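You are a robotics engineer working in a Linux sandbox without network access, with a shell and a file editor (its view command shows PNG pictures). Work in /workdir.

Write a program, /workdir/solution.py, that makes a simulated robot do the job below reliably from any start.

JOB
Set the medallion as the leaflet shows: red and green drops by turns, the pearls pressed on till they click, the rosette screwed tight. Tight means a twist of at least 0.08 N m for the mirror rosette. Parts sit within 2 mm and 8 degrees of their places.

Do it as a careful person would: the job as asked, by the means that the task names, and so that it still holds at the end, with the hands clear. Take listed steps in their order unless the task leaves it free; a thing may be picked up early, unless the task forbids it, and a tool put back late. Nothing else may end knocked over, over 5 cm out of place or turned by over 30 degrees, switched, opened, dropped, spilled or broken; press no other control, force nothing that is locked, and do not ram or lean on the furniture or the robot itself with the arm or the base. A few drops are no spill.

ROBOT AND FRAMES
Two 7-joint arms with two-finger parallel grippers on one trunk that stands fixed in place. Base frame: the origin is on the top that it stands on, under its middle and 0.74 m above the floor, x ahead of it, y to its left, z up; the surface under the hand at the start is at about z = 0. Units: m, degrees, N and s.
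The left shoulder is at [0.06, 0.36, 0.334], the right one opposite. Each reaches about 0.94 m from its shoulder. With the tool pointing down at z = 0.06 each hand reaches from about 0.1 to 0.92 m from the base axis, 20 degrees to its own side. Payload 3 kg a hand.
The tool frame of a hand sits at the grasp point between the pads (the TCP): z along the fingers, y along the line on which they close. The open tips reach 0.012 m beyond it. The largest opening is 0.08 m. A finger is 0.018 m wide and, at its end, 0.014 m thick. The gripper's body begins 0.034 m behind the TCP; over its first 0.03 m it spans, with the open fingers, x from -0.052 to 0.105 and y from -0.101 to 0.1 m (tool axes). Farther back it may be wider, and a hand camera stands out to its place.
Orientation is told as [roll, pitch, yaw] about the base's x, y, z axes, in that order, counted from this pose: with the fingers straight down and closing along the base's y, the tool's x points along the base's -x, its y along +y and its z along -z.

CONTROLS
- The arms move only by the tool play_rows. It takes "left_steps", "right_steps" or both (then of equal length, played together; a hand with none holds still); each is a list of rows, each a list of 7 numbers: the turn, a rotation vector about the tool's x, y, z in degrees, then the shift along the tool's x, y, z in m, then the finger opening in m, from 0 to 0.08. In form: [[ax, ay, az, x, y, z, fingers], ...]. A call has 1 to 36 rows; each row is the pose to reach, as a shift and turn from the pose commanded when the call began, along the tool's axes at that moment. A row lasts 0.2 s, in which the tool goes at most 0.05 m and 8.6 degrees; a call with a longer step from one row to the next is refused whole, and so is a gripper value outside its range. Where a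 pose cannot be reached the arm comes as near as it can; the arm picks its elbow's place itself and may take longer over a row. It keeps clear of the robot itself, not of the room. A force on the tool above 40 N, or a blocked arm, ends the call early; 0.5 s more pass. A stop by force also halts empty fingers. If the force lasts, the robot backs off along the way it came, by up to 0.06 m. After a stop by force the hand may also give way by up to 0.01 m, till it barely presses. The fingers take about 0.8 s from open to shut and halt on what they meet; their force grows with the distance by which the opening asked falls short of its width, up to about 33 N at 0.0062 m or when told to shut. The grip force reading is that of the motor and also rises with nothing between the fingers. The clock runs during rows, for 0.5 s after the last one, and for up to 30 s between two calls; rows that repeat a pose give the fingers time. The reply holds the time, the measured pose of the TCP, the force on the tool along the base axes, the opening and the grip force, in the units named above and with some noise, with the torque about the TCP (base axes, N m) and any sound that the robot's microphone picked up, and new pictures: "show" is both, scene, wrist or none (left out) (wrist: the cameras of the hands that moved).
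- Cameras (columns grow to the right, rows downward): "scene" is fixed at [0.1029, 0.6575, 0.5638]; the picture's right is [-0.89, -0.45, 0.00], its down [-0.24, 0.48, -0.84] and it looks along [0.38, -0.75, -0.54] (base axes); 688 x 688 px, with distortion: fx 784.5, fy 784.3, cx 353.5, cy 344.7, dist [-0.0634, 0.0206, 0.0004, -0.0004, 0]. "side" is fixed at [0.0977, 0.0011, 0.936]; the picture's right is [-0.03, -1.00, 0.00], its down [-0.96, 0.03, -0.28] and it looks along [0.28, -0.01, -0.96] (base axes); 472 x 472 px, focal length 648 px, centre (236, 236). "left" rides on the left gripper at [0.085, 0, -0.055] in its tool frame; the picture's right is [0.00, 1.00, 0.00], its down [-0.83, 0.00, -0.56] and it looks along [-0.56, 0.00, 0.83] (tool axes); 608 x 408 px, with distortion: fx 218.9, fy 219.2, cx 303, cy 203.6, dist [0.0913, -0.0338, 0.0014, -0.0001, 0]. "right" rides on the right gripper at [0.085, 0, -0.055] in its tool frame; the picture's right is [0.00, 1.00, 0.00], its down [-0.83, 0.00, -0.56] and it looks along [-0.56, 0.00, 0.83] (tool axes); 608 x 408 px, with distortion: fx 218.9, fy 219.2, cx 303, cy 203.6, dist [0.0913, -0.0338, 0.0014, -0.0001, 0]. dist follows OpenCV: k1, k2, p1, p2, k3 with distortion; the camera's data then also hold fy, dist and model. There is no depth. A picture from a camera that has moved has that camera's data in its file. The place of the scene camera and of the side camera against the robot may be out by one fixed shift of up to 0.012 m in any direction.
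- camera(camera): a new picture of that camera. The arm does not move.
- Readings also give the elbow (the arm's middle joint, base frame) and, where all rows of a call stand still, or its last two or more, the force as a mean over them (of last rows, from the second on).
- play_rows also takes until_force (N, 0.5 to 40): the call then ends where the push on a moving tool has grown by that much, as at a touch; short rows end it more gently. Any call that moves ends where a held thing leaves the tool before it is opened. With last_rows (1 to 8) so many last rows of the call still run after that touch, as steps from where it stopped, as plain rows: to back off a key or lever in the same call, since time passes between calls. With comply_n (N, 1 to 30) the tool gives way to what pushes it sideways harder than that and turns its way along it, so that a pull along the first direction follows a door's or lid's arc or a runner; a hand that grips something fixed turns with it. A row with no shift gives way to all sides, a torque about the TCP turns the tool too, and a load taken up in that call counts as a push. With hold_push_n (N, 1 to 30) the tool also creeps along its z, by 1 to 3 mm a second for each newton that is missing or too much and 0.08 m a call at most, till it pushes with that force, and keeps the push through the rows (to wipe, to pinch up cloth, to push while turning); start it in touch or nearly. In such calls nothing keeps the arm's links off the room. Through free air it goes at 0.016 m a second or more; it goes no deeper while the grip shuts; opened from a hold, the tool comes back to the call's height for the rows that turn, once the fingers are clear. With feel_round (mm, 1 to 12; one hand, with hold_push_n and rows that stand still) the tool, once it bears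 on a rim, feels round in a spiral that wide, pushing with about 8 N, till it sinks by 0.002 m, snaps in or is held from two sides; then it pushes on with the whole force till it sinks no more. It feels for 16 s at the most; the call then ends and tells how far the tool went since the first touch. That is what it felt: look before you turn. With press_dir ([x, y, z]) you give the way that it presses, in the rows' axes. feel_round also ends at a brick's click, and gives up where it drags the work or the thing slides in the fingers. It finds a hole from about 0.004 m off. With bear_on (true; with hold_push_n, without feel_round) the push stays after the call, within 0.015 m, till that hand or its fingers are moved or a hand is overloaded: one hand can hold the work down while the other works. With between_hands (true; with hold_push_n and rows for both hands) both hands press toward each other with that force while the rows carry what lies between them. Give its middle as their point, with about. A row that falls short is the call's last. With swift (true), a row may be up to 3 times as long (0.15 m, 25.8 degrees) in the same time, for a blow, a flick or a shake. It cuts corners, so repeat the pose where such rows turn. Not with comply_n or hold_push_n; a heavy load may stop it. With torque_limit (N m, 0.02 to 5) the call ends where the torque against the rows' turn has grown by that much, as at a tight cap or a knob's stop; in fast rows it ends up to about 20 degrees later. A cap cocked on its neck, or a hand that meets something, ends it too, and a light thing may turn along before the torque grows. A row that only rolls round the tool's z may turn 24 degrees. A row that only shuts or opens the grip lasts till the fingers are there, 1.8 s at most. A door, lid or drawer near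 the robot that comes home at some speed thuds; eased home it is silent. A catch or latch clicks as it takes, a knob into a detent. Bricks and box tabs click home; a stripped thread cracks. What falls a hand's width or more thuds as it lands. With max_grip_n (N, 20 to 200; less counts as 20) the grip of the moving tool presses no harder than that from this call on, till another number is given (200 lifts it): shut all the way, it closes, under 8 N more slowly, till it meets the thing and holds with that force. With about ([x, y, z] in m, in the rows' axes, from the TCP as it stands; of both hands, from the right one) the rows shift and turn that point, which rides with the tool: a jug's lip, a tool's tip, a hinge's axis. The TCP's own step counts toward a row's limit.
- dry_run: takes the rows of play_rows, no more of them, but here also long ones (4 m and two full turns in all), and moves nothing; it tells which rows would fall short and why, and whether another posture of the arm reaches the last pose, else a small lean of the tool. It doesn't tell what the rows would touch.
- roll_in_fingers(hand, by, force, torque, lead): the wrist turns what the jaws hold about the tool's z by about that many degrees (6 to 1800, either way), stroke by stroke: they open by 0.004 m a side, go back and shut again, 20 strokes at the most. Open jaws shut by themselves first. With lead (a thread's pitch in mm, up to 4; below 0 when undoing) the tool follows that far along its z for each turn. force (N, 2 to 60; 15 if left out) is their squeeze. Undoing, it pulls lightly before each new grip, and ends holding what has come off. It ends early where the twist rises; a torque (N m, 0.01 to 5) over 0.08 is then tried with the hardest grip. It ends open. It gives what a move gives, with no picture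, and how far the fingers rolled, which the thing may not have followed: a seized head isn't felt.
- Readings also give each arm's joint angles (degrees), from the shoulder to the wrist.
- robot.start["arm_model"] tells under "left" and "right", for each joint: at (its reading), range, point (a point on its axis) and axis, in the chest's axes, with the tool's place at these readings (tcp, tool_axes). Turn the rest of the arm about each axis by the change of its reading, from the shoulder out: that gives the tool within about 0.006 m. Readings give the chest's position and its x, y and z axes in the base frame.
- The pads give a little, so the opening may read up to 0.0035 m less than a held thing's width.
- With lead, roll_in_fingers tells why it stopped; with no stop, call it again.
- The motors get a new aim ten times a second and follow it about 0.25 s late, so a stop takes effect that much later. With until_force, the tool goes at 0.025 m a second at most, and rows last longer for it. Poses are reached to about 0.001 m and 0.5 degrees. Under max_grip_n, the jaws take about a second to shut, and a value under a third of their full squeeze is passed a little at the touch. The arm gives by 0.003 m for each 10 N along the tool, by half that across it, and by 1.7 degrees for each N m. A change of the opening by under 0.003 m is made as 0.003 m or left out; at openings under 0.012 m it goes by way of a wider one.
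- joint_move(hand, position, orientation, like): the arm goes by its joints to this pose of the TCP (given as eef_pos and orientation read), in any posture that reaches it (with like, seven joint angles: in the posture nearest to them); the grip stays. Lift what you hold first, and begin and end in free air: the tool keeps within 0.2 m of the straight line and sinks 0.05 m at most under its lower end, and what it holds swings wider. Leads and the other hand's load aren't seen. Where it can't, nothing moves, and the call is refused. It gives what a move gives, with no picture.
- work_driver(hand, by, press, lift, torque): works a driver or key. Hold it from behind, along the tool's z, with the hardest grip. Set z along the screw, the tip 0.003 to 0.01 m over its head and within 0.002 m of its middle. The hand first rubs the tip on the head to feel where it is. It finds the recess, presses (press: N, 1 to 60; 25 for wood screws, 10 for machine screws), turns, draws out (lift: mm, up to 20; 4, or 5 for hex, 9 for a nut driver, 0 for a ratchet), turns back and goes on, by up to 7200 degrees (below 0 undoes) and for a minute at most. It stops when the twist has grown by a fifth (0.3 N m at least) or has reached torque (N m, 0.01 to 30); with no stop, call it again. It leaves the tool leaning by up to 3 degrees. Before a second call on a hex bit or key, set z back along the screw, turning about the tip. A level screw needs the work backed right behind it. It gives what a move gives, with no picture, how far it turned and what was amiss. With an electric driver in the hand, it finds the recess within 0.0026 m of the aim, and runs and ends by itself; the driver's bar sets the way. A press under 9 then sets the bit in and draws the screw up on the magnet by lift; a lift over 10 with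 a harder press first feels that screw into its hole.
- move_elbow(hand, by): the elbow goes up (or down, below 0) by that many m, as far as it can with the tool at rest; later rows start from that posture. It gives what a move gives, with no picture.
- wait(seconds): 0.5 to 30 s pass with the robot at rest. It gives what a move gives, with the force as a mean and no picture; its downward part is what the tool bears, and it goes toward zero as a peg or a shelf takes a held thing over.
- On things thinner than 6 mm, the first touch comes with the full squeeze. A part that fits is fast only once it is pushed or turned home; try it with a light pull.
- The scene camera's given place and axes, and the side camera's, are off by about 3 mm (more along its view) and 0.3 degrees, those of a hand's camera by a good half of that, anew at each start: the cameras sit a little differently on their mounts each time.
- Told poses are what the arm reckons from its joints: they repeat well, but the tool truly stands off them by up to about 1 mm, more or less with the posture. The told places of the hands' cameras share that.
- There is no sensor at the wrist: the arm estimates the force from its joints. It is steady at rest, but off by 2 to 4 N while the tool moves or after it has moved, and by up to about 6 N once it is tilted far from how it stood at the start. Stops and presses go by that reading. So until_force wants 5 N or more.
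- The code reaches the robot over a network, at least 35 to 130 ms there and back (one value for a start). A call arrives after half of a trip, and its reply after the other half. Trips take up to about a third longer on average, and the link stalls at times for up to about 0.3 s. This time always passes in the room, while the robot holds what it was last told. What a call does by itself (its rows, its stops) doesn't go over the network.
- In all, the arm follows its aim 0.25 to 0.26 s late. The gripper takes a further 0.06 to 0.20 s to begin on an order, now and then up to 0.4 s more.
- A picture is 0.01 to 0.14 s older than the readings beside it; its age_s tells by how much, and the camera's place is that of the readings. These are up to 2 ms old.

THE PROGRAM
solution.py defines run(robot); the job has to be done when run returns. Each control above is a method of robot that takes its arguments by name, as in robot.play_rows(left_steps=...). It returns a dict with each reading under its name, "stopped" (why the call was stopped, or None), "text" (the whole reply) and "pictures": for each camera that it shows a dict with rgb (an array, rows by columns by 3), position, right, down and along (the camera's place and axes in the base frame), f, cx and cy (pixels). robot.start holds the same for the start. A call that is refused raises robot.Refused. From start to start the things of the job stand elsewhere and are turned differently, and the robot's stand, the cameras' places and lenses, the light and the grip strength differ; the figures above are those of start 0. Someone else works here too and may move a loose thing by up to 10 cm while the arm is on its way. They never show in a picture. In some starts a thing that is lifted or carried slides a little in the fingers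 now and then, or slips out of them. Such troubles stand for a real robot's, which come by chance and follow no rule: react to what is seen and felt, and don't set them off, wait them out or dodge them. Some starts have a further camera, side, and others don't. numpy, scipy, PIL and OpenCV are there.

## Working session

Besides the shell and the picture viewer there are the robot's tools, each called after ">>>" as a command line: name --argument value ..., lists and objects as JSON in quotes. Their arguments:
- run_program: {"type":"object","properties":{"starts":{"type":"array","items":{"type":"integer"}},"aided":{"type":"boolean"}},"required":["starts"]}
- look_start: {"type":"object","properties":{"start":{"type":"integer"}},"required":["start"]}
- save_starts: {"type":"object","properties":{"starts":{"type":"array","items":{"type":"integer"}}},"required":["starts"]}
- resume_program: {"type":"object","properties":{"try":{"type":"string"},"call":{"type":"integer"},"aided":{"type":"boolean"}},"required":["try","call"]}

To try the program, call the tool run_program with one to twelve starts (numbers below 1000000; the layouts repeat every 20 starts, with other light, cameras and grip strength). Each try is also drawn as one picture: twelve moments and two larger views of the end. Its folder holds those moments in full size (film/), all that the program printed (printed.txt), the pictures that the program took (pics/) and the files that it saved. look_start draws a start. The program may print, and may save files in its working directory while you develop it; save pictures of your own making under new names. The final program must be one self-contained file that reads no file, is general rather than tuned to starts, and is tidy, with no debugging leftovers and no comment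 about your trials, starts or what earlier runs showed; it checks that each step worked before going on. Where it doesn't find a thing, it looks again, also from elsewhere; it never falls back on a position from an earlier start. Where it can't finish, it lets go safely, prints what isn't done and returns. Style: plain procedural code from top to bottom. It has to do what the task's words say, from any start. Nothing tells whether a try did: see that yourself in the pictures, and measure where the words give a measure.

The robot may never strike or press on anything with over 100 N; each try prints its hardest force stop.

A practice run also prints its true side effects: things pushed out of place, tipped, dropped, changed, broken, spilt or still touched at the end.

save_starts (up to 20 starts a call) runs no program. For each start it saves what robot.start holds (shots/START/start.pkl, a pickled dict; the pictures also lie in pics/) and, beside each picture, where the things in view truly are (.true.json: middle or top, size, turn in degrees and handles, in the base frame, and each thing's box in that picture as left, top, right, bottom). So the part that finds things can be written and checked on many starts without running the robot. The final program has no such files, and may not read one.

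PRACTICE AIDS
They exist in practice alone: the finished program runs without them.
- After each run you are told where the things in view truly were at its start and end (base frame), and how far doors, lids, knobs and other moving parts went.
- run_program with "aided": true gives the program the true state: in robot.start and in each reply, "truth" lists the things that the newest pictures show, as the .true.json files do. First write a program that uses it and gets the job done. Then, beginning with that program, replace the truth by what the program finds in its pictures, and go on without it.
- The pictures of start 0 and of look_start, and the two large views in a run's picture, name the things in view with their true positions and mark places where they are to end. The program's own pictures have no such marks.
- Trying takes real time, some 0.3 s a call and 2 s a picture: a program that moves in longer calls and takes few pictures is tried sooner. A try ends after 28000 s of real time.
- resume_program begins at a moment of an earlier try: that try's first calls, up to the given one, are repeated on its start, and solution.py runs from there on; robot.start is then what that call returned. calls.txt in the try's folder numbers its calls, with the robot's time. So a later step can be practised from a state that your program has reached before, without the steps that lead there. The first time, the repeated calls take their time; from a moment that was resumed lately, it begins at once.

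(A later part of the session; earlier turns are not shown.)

View /workdir/v/side0.png

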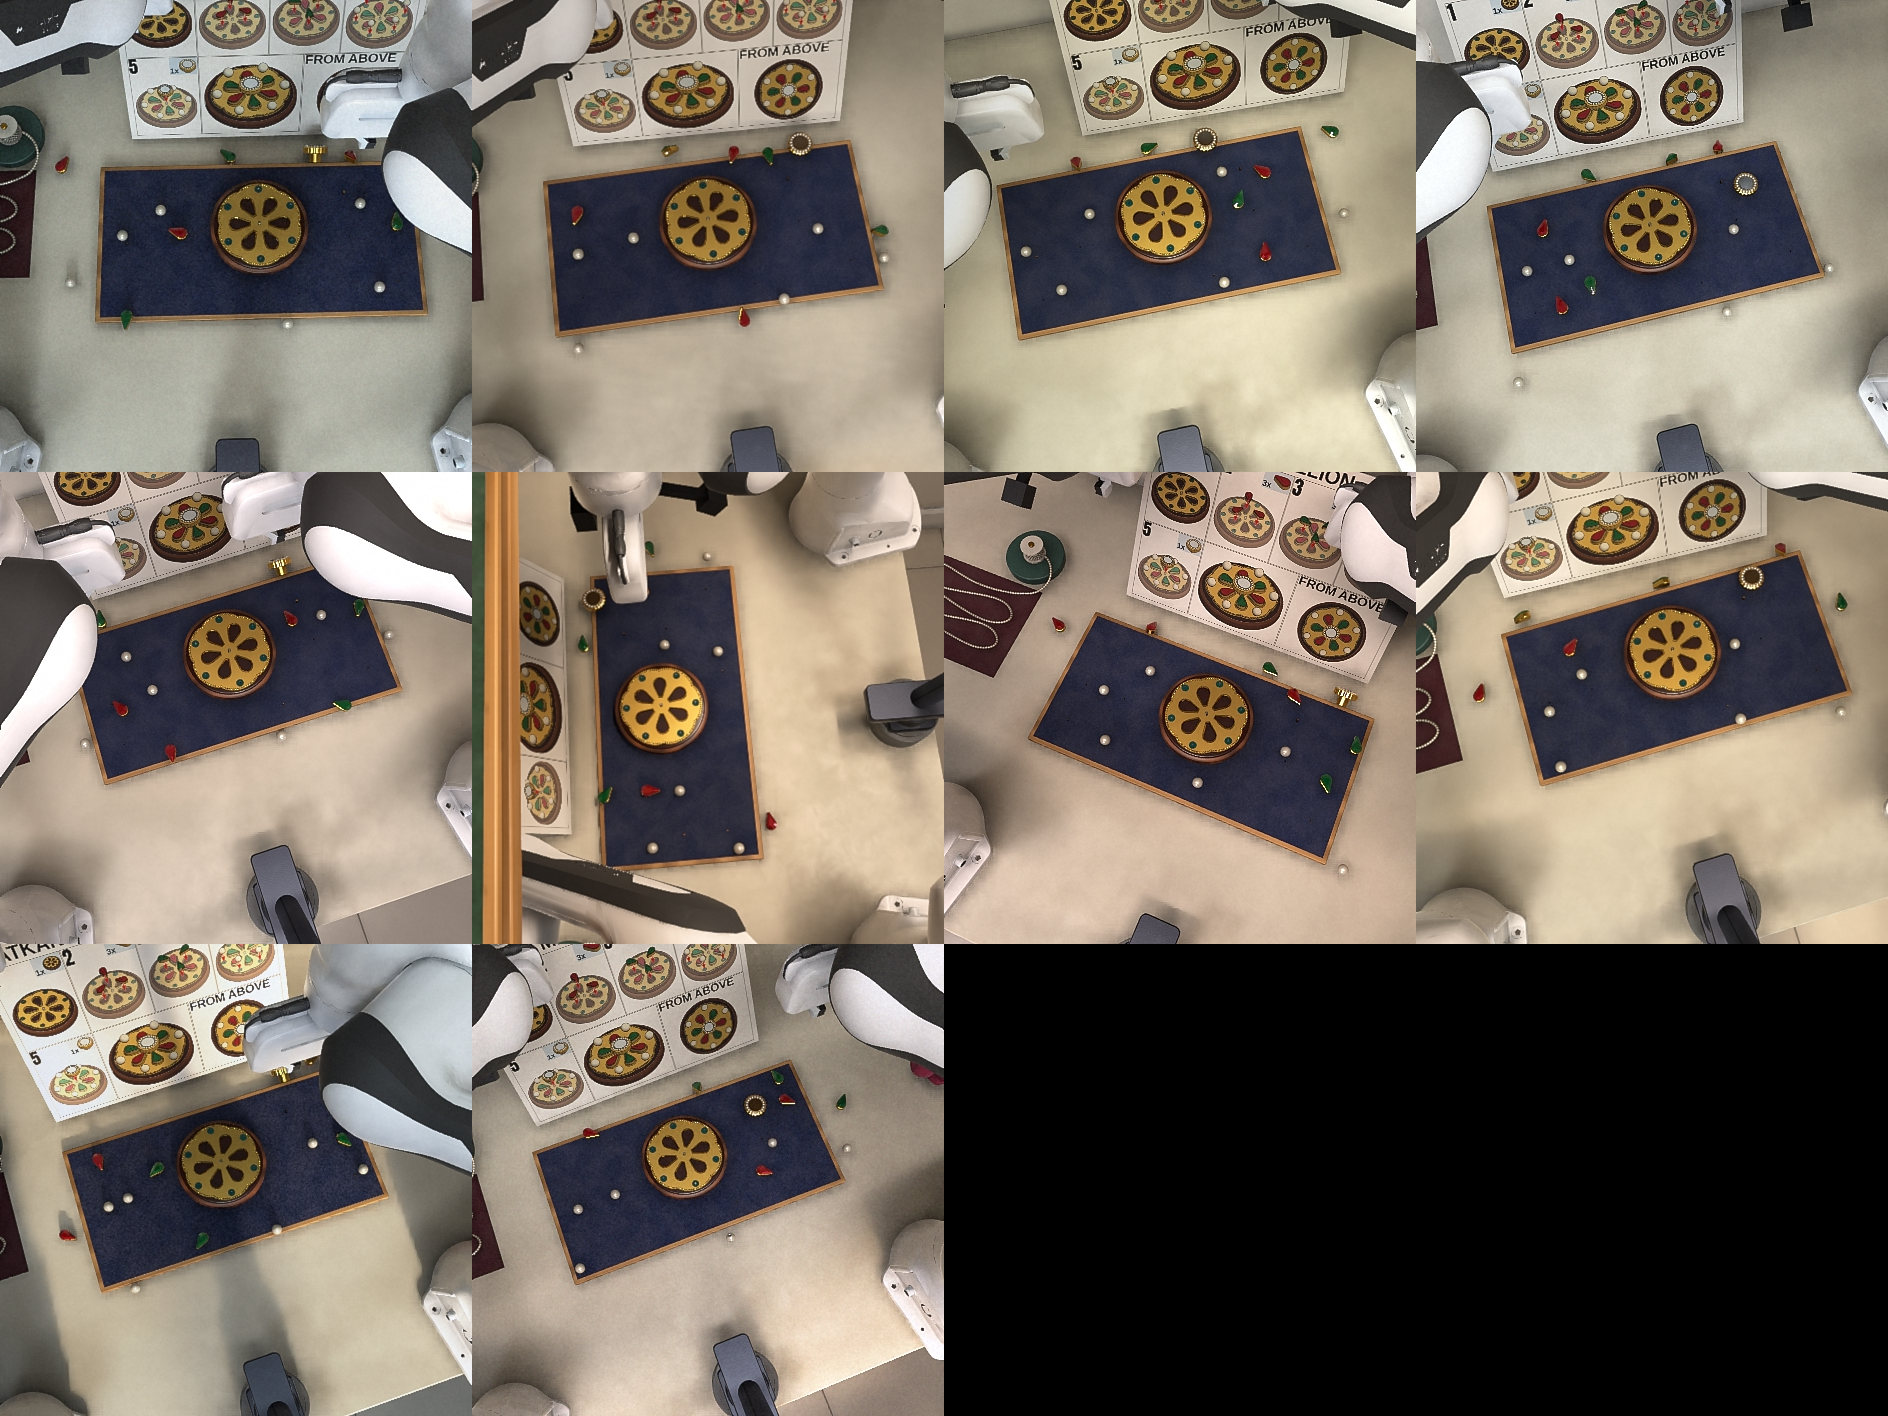

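```bash
cd /workdir; python3 - <<'E'
import json,glob,pickle,sys
for s in range(20):
    T={}
    cams=[]
    for f in sorted(glob.glob(f'shots/{s}/pics/*.true.json')):
        cams.append(f.split('_')[-1].split('.')[0])
        for t in json.load(open(f))['things']:
            T[(t['name'],tuple(t['centre']))]=t
    o=[]
    for k in sorted(T):
        t=T[k]
        if t['tilt']>0 or 'frame' in t['name'] or 'leaf' in t['name'] or 'rosette' in t['name']: o.append(f"{t['name'].split()[-1]}{t['centre']} y{t['yaw']:.0f} t{t['tilt']}")
    print(s,len(cams),len(T),'; '.join(o))
E
```

```text
0 4 16 pearl[0.228, -0.076, 0.007] y-87 t82; frame[0.37, -0.04, 0.026] y-90 t0; leaflet[0.619, -0.057, 0.133] y-90 t0; rosette[0.486, -0.13, 0.015] y14 t62; stone[0.482, -0.186, 0.013] y22 t39
1 4 16 stone[0.323, -0.242, 0.011] y-92 t27; stone[0.499, 0.051, 0.007] y115 t90; frame[0.37, 0.01, 0.026] y-90 t0; leaflet[0.615, -0.015, 0.133] y-92 t0; rosette[0.47, -0.146, 0.022] y7 t0; stone[0.224, -0.02, 0.012] y-177 t28
2 4 16 frame[0.37, -0.04, 0.026] y-90 t0; leaflet[0.621, -0.155, 0.133] y-91 t0; rosette[0.474, -0.126, 0.022] y90 t0; stone[0.483, 0.073, 0.012] y10 t33
3 4 16 stone[0.482, -0.103, 0.012] y-49 t43; pearl[0.193, 0.197, 0.007] y-114 t73; frame[0.37, -0.04, 0.026] y-90 t0; leaflet[0.625, -0.031, 0.133] y-91 t0; rosette[0.402, -0.202, 0.022] y148 t0; stone[0.487, -0.183, 0.012] y162 t28
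4 4 16 frame[0.37, -0.04, 0.026] y-90 t0; leaflet[0.627, -0.068, 0.133] y-89 t0; rosette[0.486, -0.163, 0.015] y19 t62
5 4 16 frame[0.37, -0.04, 0.026] y-90 t0; rosette[0.467, -0.227, 0.022] y60 t0
6 4 16 frame[0.37, 0.06, 0.026] y-90 t0; leaflet[0.623, 0.058, 0.133] y-90 t0; rosette[0.486, -0.124, 0.015] y134 t62; stone[0.483, 0.201, 0.012] y178 t32
7 4 16 stone[0.486, -0.058, 0.007] y-94 t90; stone[0.493, 0.162, 0.007] y-86 t90; frame[0.37, -0.04, 0.026] y-90 t0; leaflet[0.619, -0.033, 0.133] y-92 t0; rosette[0.445, -0.187, 0.022] y-164 t0; stone[0.482, -0.251, 0.013] y0 t36
8 4 16 frame[0.37, -0.04, 0.026] y-90 t0; leaflet[0.627, -0.013, 0.133] y-89 t0; rosette[0.486, -0.187, 0.015] y103 t62; stone[0.5, -0.246, 0.007] y101 t180
9 4 16 stone[0.482, -0.105, 0.013] y-3 t36; pearl[0.217, -0.063, 0.007] y60 t143; frame[0.37, -0.04, 0.026] y-90 t0; leaflet[0.62, -0.028, 0.133] y-88 t0; rosette[0.409, -0.183, 0.022] y178 t0
10 4 16 frame[0.37, -0.04, 0.026] y-90 t0; leaflet[0.598, -0.019, 0.133] y-91 t0; rosette[0.423, -0.17, 0.022] y90 t0Traceback (most recent call last):
  File "<stdin>", line 12, in <module>
KeyError: 'tilt'
```

```bash
cd /workdir; python3 - <<'E'
import json,glob,pickle,sys
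for s in range(10,20):
    T={}
    cams=[]
    for f in sorted(glob.glob(f'shots/{s}/pics/*.true.json')):
        cams.append(f.split('_')[-1].split('.')[0])
        for t in json.load(open(f))['things']:
            T[(t['name'],tuple(t.get('centre',t.get('top',[]))))]=t
    o=[]
    for k in sorted(T):
        t=T[k]
        if 'tilt' not in t: print(t); continue
        if t['tilt']>0 or 'frame' in t['name'] or 'leaf' in t['name'] or 'rosette' in t['name']: o.append(f"{t['name'].split()[-1]}{t['centre']} y{t['yaw']:.0f} t{t['tilt']}")
    print(s,len(cams),len(T),'; '.join(o), set(k[0] for k in T if not any(w in k[0] for w in('drop','pearl','rosette','medallion'))))
E
```

```text
10 4 16 frame[0.37, -0.04, 0.026] y-90 t0; leaflet[0.598, -0.019, 0.133] y-91 t0; rosette[0.423, -0.17, 0.022] y90 t0 {'blue setting board'}
{'name': 'pearl thread', 'centre': [0.408, 0.413, 0.005], 'corners': [[0.335, 0.5, 0.01], [0.357, 0.325, 0.004], [0.53, 0.32, 0.023], [0.442, 0.523, 0.004]], 'top_z': 0.023}
11 4 16 pearl[0.2, -0.078, 0.007] y137 t73; frame[0.37, -0.04, 0.026] y-90 t0; rosette[0.45, -0.209, 0.022] y108 t0; stone[0.483, 0.138, 0.012] y-58 t38 {'reel holder'}
{'name': 'pearl thread', 'centre': [0.408, 0.413, 0.005], 'corners': [[0.335, 0.5, 0.01], [0.357, 0.325, 0.004], [0.53, 0.32, 0.023], [0.442, 0.523, 0.004]], 'top_z': 0.023, 'box': [51, 400, 175, 472]}
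12 4 16 pearl[0.201, 0.199, 0.007] y77 t143; leaflet[0.61, -0.082, 0.133] y-87 t0; rosette[0.416, -0.156, 0.022] y-104 t0 {'reel holder'}
13 4 16 frame[0.37, -0.04, 0.026] y-90 t0; leaflet[0.631, -0.026, 0.133] y-90 t0; rosette[0.457, -0.165, 0.022] y162 t0; stone[0.503, 0.124, 0.007] y105 t180 {'reel holder'}
14 4 16 pearl[0.295, 0.326, 0.007] y-17 t119; frame[0.37, 0.06, 0.026] y-90 t0; leaflet[0.622, 0.037, 0.133] y-92 t0; rosette[0.423, -0.07, 0.022] y90 t0; stone[0.512, 0.116, 0.007] y-83 t90 {'blue setting board'}
15 4 16 stone[0.483, -0.011, 0.012] y-33 t34; frame[0.37, -0.04, 0.026] y-90 t0; leaflet[0.618, -0.035, 0.133] y-90 t0; rosette[0.437, -0.181, 0.022] y171 t0; stone[0.483, -0.13, 0.012] y-138 t42 {'reel holder'}
16 4 16 frame[0.37, -0.04, 0.026] y-90 t0; leaflet[0.627, -0.016, 0.133] y-91 t0; rosette[0.442, -0.211, 0.022] y-37 t0; stone[0.501, -0.131, 0.007] y-58 t180 {'reel holder'}
17 4 16 stone[0.496, 0.051, 0.007] y80 t90; frame[0.37, -0.04, 0.026] y-90 t0; leaflet[0.622, -0.021, 0.133] y-89 t0; rosette[0.516, -0.13, 0.02] y116 t143 {'blue setting board'}
18 4 16 pearl[0.315, -0.294, 0.007] y-88 t73; frame[0.37, -0.04, 0.026] y-90 t0; leaflet[0.63, -0.035, 0.133] y-90 t0; rosette[0.487, -0.179, 0.014] y-107 t55 {'reel holder'}
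19 4 16 frame[0.37, -0.04, 0.026] y-90 t0; leaflet[0.622, -0.034, 0.133] y-91 t0; rosette[0.422, -0.222, 0.022] y-150 t0 {'blue setting board'}
```

View /workdir/v/side1.png

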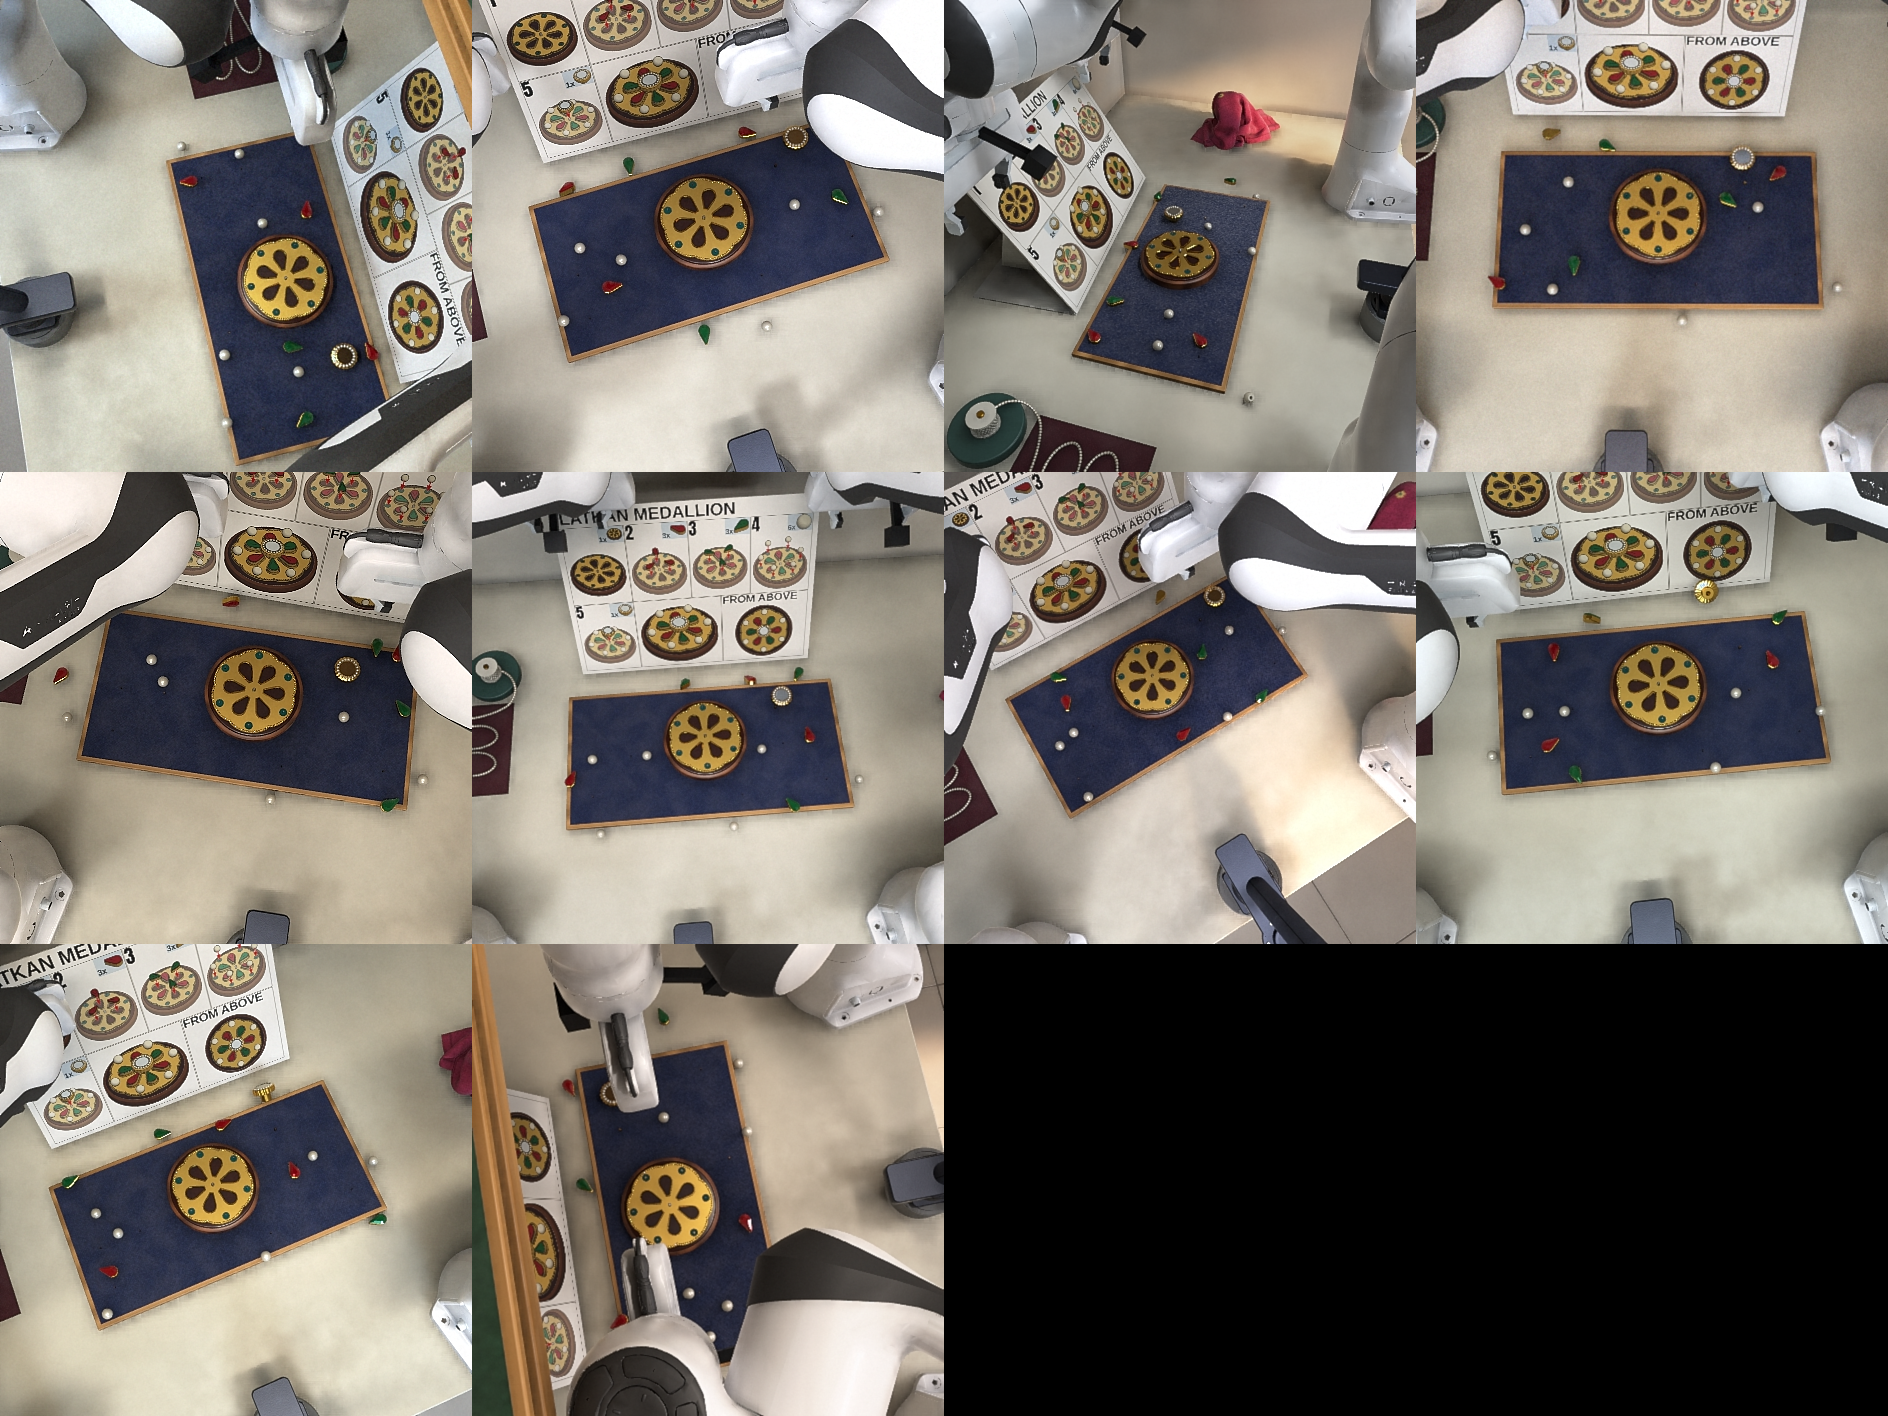

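```bash
cd /workdir; python3 -c "
import cv2,numpy as np
ims=[cv2.resize(cv2.imread(f'shots/{s}/pics/000_scene.png'),(400,400),interpolation=cv2.INTER_AREA) for s in range(20)]
cv2.imwrite(f'v/scene.png',np.vstack([np.hstack(ims[i*5:i*5+5]) for i in range(4)]))
import pickle
for s in range(20):
    st=pickle.load(open(f'shots/{s}/start.pkl','rb'))
    print(s,[(c,np.round(p['position'],2).tolist(),p['rgb'].shape[:2],p['f']) for c,p in st['pictures'].items()])
"
```

```text
0 [('scene', [0.1, 0.66, 0.56], (688, 688), 784.5), ('right', [0.28, -0.18, 0.39], (408, 608), 218.9), ('left', [0.47, 0.16, 0.32], (408, 608), 218.9), ('side', [0.1, 0.0, 0.94], (472, 472), 648.4)]
1 [('scene', [0.16, 0.63, 0.61], (688, 688), 709.4), ('right', [0.44, -0.26, 0.37], (408, 608), 218.9), ('left', [0.45, 0.19, 0.34], (408, 608), 218.9), ('side', [0.08, 0.05, 0.94], (472, 472), 648.4)]
2 [('scene', [-0.0, -0.57, 0.72], (688, 688), 872.7), ('right', [0.44, -0.25, 0.36], (408, 608), 218.9), ('left', [0.29, 0.16, 0.4], (408, 608), 218.9), ('side', [0.1, -0.0, 0.94], (472, 472), 641.7)]
3 [('scene', [0.31, -0.58, 0.74], (688, 688), 721.4), ('right', [0.45, -0.22, 0.35], (408, 608), 218.9), ('left', [0.29, 0.17, 0.41], (408, 608), 218.9), ('side', [0.03, 0.04, 0.9], (472, 472), 616.0)]
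4 [('scene', [0.11, 0.59, 0.56], (688, 688), 758.1), ('right', [0.3, -0.14, 0.4], (408, 608), 218.9), ('left', [0.29, 0.16, 0.4], (408, 608), 218.9), ('side', [0.11, 0.03, 0.92], (472, 472), 599.3)]
5 [('scene', [-0.09, -0.01, 0.88], (688, 688), 364.4), ('right', [0.29, -0.16, 0.38], (408, 608), 218.9), ('left', [0.49, 0.29, 0.34], (408, 608), 218.9), ('side', [0.33, 0.22, 1.0], (472, 472), 648.4)]
6 [('scene', [0.13, 0.56, 0.78], (688, 688), 859.7), ('right', [0.46, -0.11, 0.32], (408, 608), 218.9), ('left', [0.41, 0.3, 0.36], (408, 608), 218.9), ('side', [0.05, -0.03, 0.92], (472, 472), 625.1)]
7 [('scene', [0.24, 0.66, 0.58], (688, 688), 691.2), ('right', [0.42, -0.19, 0.34], (408, 608), 218.9), ('left', [0.44, 0.2, 0.32], (408, 608), 218.9), ('side', [0.11, 0.06, 0.95], (472, 472), 648.4)]
8 [('scene', [0.13, 0.64, 0.62], (688, 688), 669.4), ('right', [0.29, -0.17, 0.4], (408, 608), 218.9), ('left', [0.53, 0.24, 0.33], (408, 608), 218.9), ('side', [0.13, 0.03, 0.96], (472, 472), 604.7)]
9 [('scene', [0.39, 0.53, 0.67], (688, 688), 742.2), ('right', [0.31, -0.28, 0.39], (408, 608), 218.9), ('left', [0.45, 0.15, 0.35], (408, 608), 218.9), ('side', [0.12, 0.02, 0.94], (472, 472), 562.2)]
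10 [('scene', [-0.01, 0.79, 0.9], (688, 688), 872.7), ('right', [0.45, -0.33, 0.38], (408, 608), 218.9), ('left', [0.31, 0.12, 0.38], (408, 608), 218.9), ('side', [0.24, -0.24, 0.98], (472, 472), 645.4)]
11 [('scene', [0.1, -0.6, 0.66], (688, 688), 755.8), ('right', [0.29, -0.16, 0.39], (408, 608), 218.9), ('left', [0.42, 0.23, 0.32], (408, 608), 218.9), ('side', [0.09, 0.05, 0.92], (472, 472), 648.4)]
12 [('scene', [0.05, -0.09, 0.93], (688, 688), 772.2), ('right', [0.53, -0.29, 0.31], (408, 608), 218.9), ('left', [0.47, 0.2, 0.34], (408, 608), 218.9), ('side', [0.2, 0.59, 0.63], (472, 472), 482.9)]
13 [('scene', [0.23, 0.61, 0.61], (688, 688), 740.3), ('right', [0.5, -0.28, 0.35], (408, 608), 218.9), ('left', [0.45, 0.17, 0.32], (408, 608), 218.9), ('side', [0.14, -0.04, 0.95], (472, 472), 648.4)]
14 [('scene', [0.1, 0.71, 0.58], (688, 688), 745.2), ('right', [0.31, -0.1, 0.39], (408, 608), 218.9), ('left', [0.35, 0.21, 0.38], (408, 608), 218.9), ('side', [0.11, 0.04, 0.94], (472, 472), 646.6)]
15 [('scene', [0.24, 0.87, 0.86], (688, 688), 872.7), ('right', [0.51, -0.3, 0.35], (408, 608), 218.9), ('left', [0.53, 0.13, 0.35], (408, 608), 218.9), ('side', [0.04, -0.02, 0.92], (472, 472), 548.7)]
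16 [('scene', [-0.09, -0.01, 0.89], (688, 688), 318.7), ('right', [0.29, -0.16, 0.39], (408, 608), 218.9), ('left', [0.41, 0.18, 0.34], (408, 608), 218.9), ('side', [0.12, 0.06, 0.92], (472, 472), 534.7)]
17 [('scene', [0.21, 0.59, 0.61], (688, 688), 754.7), ('right', [0.43, -0.23, 0.34], (408, 608), 218.9), ('left', [0.28, 0.19, 0.4], (408, 608), 218.9), ('side', [0.11, -0.01, 0.92], (472, 472), 628.7)]
18 [('scene', [0.17, 0.59, 0.63], (688, 688), 695.0), ('right', [0.48, -0.38, 0.37], (408, 608), 218.9), ('left', [0.48, 0.15, 0.31], (408, 608), 218.9), ('side', [0.11, 0.03, 0.98], (472, 472), 633.7)]
19 [('scene', [0.04, -0.58, 0.74], (688, 688), 774.0), ('right', [0.28, -0.18, 0.41], (408, 608), 218.9), ('left', [0.3, 0.14, 0.4], (408, 608), 218.9), ('side', [0.34, 0.08, 0.96], (472, 472), 639.6)]
```

View /workdir/v/scene.png

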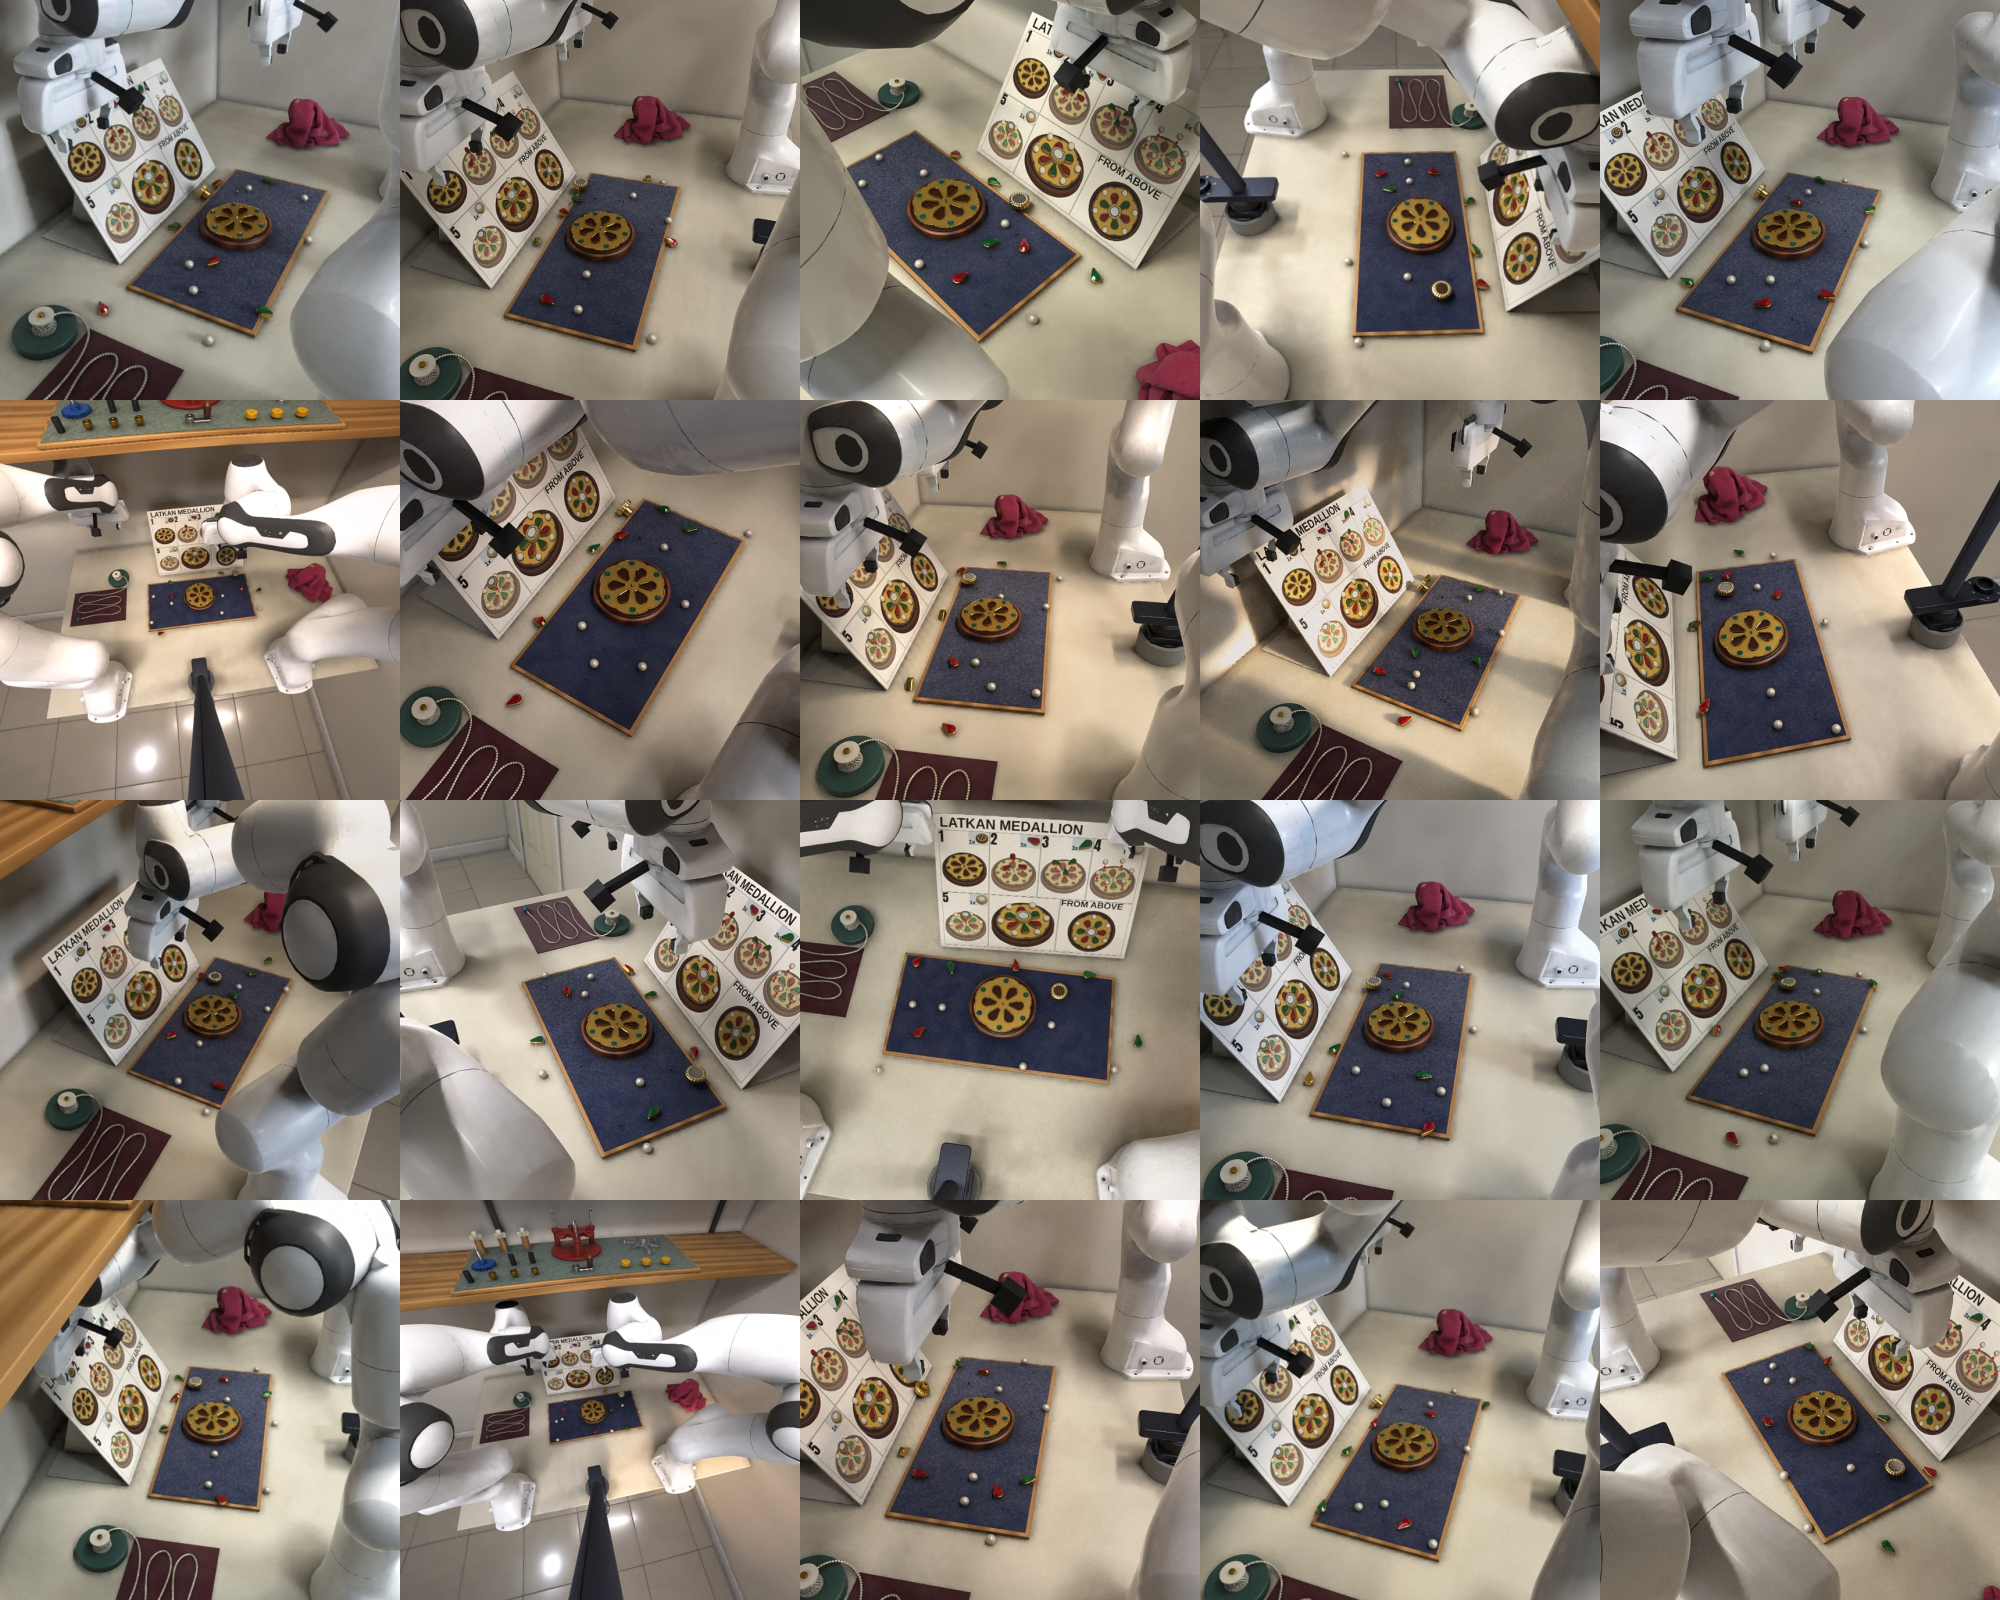

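```bash
cd /workdir; cat > dev/lib0.py <<'E'
import numpy as np, cv2, pickle, time
from scipy.spatial.transform import Rotation as Rot
R0=np.diag([-1.,1,-1])
S={}
LOG=[]
def rot(v): return Rot.from_rotvec(np.radians(np.asarray(v,float))).as_matrix()
def rpy(r,p,y): return Rot.from_euler('xyz',[r,p,y],degrees=True).as_matrix()@R0
def meas(h,r=None):
    r=r or S['r']
    return np.array(r[h+'_eef_pos']),rpy(*r[h+'_orientation'])
def init(robot):
    S['robot']=robot; S['r']=robot.start
    for h in('left','right'):
        S[h]=meas(h); S[h+'w']=robot.start[h+'_width']
def note(r,tag=''):
    S['r']=r
    LOG.append((tag,r))
    return r
def path(h,way,v=0.04,w=8.0):
    p0,Rc=S[h]; p,R=p0,Rc; rows=[]
    for (q,Q,g) in way:
        q=np.asarray(q,float)
        d=Rot.from_matrix(R.T@Q).as_rotvec(degrees=True)
        n=max(1,int(np.ceil(max(np.linalg.norm(q-p)/v,np.linalg.norm(d)/w)-1e-9)))
        for i in range(1,n+1):
            rows.append((p+(q-p)*i/n,R@rot(d*i/n),g))
        p,R=q,Q
    return rows
def play(h,poses,show='none',tag='',**kw):
    for i in range(0,len(poses),36):
        ch=poses[i:i+36]; p0,Rc=S[h]
        rows=[list(map(float,Rot.from_matrix(Rc.T@R).as_rotvec(degrees=True)))+list(map(float,Rc.T@(p-p0)))+[float(g)] for p,R,g in ch]
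        r=note(S['robot'].play_rows(**{h+'_steps':rows},show=show if i+36>=len(poses) else 'none',**kw),tag)
        S[h]=(ch[-1][0],ch[-1][1]); S[h+'w']=ch[-1][2]
        pm,Rm=meas(h)
        e=pm-S[h][0]; a=Rot.from_matrix(Rm@S[h][1].T).as_rotvec(degrees=True)
        print(tag,h,'t',r['t'],'p',pm,'err',np.round(e*1000,1),np.round(a,2),'F',r[h+'_force'],'w',r[h+'_width'],'J',r[h+'_joint angles'],r['stopped'])
        if r['stopped']:
            print(r['text']); S[h]=(pm,Rm); break
    return r
def go(h,p,R=None,g=None,v=0.04,w=8.0,hold=0,**kw):
    R=S[h][1] if R is None else R
    g=S[h+'w'] if g is None else g
    ps=path(h,[(p,R,g)],v,w)
    return play(h,ps+[ps[-1]]*hold,**kw)
def snap(c,tag=''):
    r=S['robot'].camera(camera=c); LOG.append((tag,r)); return r['pictures'][c]
CAM=np.array([0.085,0,-0.055]); ALONG=np.array([-0.56,0,0.83])
def look(h,target,dist,R,tag=''):
    p=np.asarray(target)-R@(CAM+ALONG*dist)
    return go(h,p,R,show='wrist',tag=tag,hold=1)
def dump():
    pickle.dump(LOG,open('log.pkl','wb'))
E
cat > dev/x1.py <<'E'
def run(robot):
    init(robot)
    print([m for m in dir(robot) if not m.startswith('_')])
    try:
        go('left',[0.35,0.35,0.30],rpy(0,0,0))
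        h='right'
        go(h,[0.40,-0.057,0.25],rpy(0,-25,0),show='both',tag='leaf')
        go(h,[0.50,-0.17,0.14],rpy(0,-25,0),show='wrist',tag='leaf')
        go(h,[0.50,-0.04,0.14],rpy(0,-25,0),show='wrist',tag='leaf')
        go(h,[0.50,0.08,0.14],rpy(0,-25,0),show='wrist',tag='leaf')
        go(h,[0.55,0.04,0.23],rpy(0,-25,0),show='wrist',tag='leaf')
        go(h,[0.55,-0.14,0.23],rpy(0,-25,0),show='wrist',tag='leaf')
        go(h,[0.40,-0.04,0.2],rpy(0,0,0),show='wrist',tag='over')
        go(h,[0.37,-0.04,0.065],rpy(0,0,0),show='wrist',tag='frame')
        go(h,[0.33,-0.04,0.065],rpy(0,0,0),show='wrist',tag='frame')
        go(h,[0.40,-0.04,0.065],rpy(0,0,0),show='wrist',tag='frame')
        go(h,[0.42,-0.04,0.08],rpy(0,20,0),show='wrist',tag='frame')
        go(h,[0.37,-0.04,0.07],rpy(0,-15,0),show='wrist',tag='frame')
        go(h,[0.37,-0.04,0.09],rpy(0,0,0),tag='frame')
        go(h,[0.37,0.09,0.09],rpy(0,0,0),tag='stone')
        go(h,[0.38,0.09,0.04],rpy(0,0,0),show='wrist',tag='stone')
        go(h,[0.38,0.09,0.1],rpy(0,0,0),tag='stone')
        go(h,[0.48,-0.15,0.1],rpy(0,-10,0),show='wrist',tag='ros')
        go(h,[0.486,-0.15,0.05],rpy(0,-10,0),show='wrist',tag='ros')
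        go(h,[0.40,-0.15,0.1],rpy(0,0,0),tag='ros')
        go(h,[0.228,-0.076,0.1],rpy(0,0,0),show='wrist',tag='pearl')
        go(h,[0.228,-0.076,0.035],rpy(0,0,0),show='wrist',tag='pearl')
        go(h,[0.228,-0.076,0.035],rpy(0,0,60),show='wrist',tag='pearl')
        go(h,[0.228,-0.076,0.035],rpy(0,0,120),show='wrist',tag='pearl')
        go(h,[0.228,-0.076,0.035],rpy(0,0,-60),show='wrist',tag='pearl')
        go(h,[0.228,-0.076,0.15],rpy(0,0,0),show='wrist',tag='pearl')
        print(S['r']['text']); print(S['r'].keys()); print(S['r'].get('truth'))
    finally:
        dump()
E
cat dev/lib0.py dev/x1.py > solution.py
```

```text
(no output)
```

>>> run_program --starts '[0]' --aided true

```text
start 0: the program ran to its end; ended at 44 s after 26 calls; force stops 0; side effects: none; picture: runs/002_start0/film.png
truly, at the start (base frame, m): red drop stone middle [0.365, 0.08, 0.017], turned -108.0 degrees; green drop stone middle [0.236, 0.154, 0.017], turned -5.0 degrees; red drop stone middle [0.481, 0.259, 0.007], turned 149.0 degrees; green drop stone middle [0.491, 0.004, 0.007], turned -130.0 degrees; red drop stone middle [0.482, -0.186, 0.013], turned 22.0 degrees; green drop stone middle [0.375, -0.245, 0.017], turned 179.0 degrees; half drilled pearl middle [0.362, 0.162, 0.017], turned 72.0 degrees; half drilled pearl middle [0.4, 0.106, 0.017], turned 6.0 degrees; half drilled pearl middle [0.296, 0.238, 0.007], turned -54.0 degrees; half drilled pearl middle [0.404, -0.193, 0.017], turned -30.0 degrees; half drilled pearl middle [0.276, -0.211, 0.017], turned 148.0 degrees; half drilled pearl middle [0.228, -0.076, 0.007], turned -87.0 degrees; mirror rosette middle [0.486, -0.13, 0.015], turned 14.0 degrees; medallion leaflet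 middle [0.619, -0.057, 0.133], turned -90.0 degrees; reel holder middle [0.53, 0.34, 0.023], turned -90.0 degrees; medallion frame middle [0.37, -0.04, 0.026], turned -90.0 degrees
truly, at the end (base frame, m): red drop stone middle [0.365, 0.08, 0.017], turned -108.0 degrees; green drop stone middle [0.236, 0.154, 0.017], turned -5.0 degrees; red drop stone middle [0.481, 0.259, 0.007], turned 149.0 degrees; green drop stone middle [0.491, 0.004, 0.007], turned -130.0 degrees; red drop stone middle [0.482, -0.186, 0.013], turned 22.0 degrees; green drop stone middle [0.375, -0.245, 0.017], turned 179.0 degrees; half drilled pearl middle [0.362, 0.162, 0.017], turned 72.0 degrees; half drilled pearl middle [0.4, 0.106, 0.017], turned 6.0 degrees; half drilled pearl middle [0.296, 0.238, 0.007], turned -54.0 degrees; half drilled pearl middle [0.404, -0.193, 0.017], turned -30.0 degrees; half drilled pearl middle [0.276, -0.211, 0.017], turned 148.0 degrees; half drilled pearl middle [0.228, -0.076, 0.007], turned -87.0 degrees; mirror rosette middle [0.486, -0.13, 0.015], turned 14.0 degrees; medallion frame middle [0.37, -0.04, 0.026], turned -90.0 degrees; blue setting board middle [0.355, -0.04, 0.009], turned -90.0 degrees; pearl thread middle [0.408, 0.413, 0.005]
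 joints allow a turn about the tool's z of", 'chest position', 'chest axes', 'truth', 'pictures'])
[{'name': 'red drop stone', 'centre': [0.365, 0.08, 0.017], 'size': [0.028, 0.017, 0.013], 'yaw': -108.0, 'tilt': 0, 'foot_top_z': [0.01, 0.023]}, {'name': 'green drop stone', 'centre': [0.236, 0.154, 0.017], 'size': [0.028, 0.017, 0.013], 'yaw': -5.0, 'tilt': 0, 'foot_top_z': [0.01, 0.023]}, {'name': 'red drop stone', 'centre': [0.481, 0.259, 0.007], 'size': [0.028, 0.017, 0.013], 'yaw': 149.0, 'tilt': 0, 'foot_top_z': [0.0, 0.013]}, {'name': 'green drop stone', 'centre': [0.491, 0.004, 0.007], 'size': [0.028, 0.017, 0.013], 'yaw': -130.0, 'tilt': 0, 'foot_top_z': [0.0, 0.013]}, {'name': 'red drop stone', 'centre': [0.482, -0.186, 0.013], 'size': [0.028, 0.017, 0.013], 'yaw': 22.0, 'tilt': 39, 'foot_top_z': [-0.002, 0.028]}, {'name': 'green drop stone', 'centre': [0.375, -0.245, 0.017], 'size': [0.028, 0.017, 0.013], 'yaw': 179.0, 'tilt': 0, 'foot_top_z': [0.01, 0.023]}, {'name': 'half drilled pearl', 'centre': [0.362, 0.162, 0.017], 'size': [0.016, 0.016, 0.014], 'yaw': 72.0, 'tilt': 0, 'foot_top_z': [0.01, 0.024]}, {'name': 'half drilled pearl', 'centre': [0.4, 0.106, 0.017], 'size': [0.016, 0.016, 0.014], 'yaw': 6.0, 'tilt': 0, 'foot_top_z': [0.01, 0.024]}, {'name': 'half drilled pearl', 'centre': [0.296, 0.238, 0.007], 'size': [0.016, 0.016, 0.014], 'yaw': -54.0, 'tilt': 0, 'foot_top_z': [0.0, 0.014]}, {'name': 'half drilled pearl', 'centre': [0.404, -0.193, 0.017], 'size': [0.016, 0.016, 0.014], 'yaw': -30.0, 'tilt': 0, 'foot_top_z': [0.01, 0.024]}, {'name': 'half drilled pearl', 'centre': [0.276, -0.211, 0.017], 'size': [0.016, 0.016, 0.014], 'yaw': 148.0, 'tilt': 0, 'foot_top_z': [0.01, 0.024]}, {'name': 'half drilled pearl', 'centre': [0.228, -0.076, 0.007], 'size':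 [0.016, 0.016, 0.014], 'yaw': -87.0, 'tilt': 82, 'foot_top_z': [-0.004, 0.018]}, {'name': 'mirror rosette', 'centre': [0.486, -0.13, 0.015], 'size': [0.037, 0.037, 0.024], 'yaw': 14.0, 'tilt': 62, 'foot_top_z': [-0.009, 0.039]}, {'name': 'medallion frame', 'centre': [0.37, -0.04, 0.026], 'size': [0.144, 0.144, 0.032], 'yaw': -90.0, 'tilt': 0, 'foot_top_z': [0.01, 0.042]}, {'name': 'blue setting board', 'centre': [0.355, -0.04, 0.009], 'size': [0.48, 0.24, 0.017], 'yaw': -90.0, 'tilt': 0, 'foot_top_z': [0.0, 0.017]}, {'name': 'pearl thread', 'centre': [0.408, 0.413, 0.005], 'corners': [[0.335, 0.5, 0.01], [0.357, 0.325, 0.004], [0.53, 0.32, 0.023], [0.442, 0.523, 0.004]], 'top_z': 0.023}]
```

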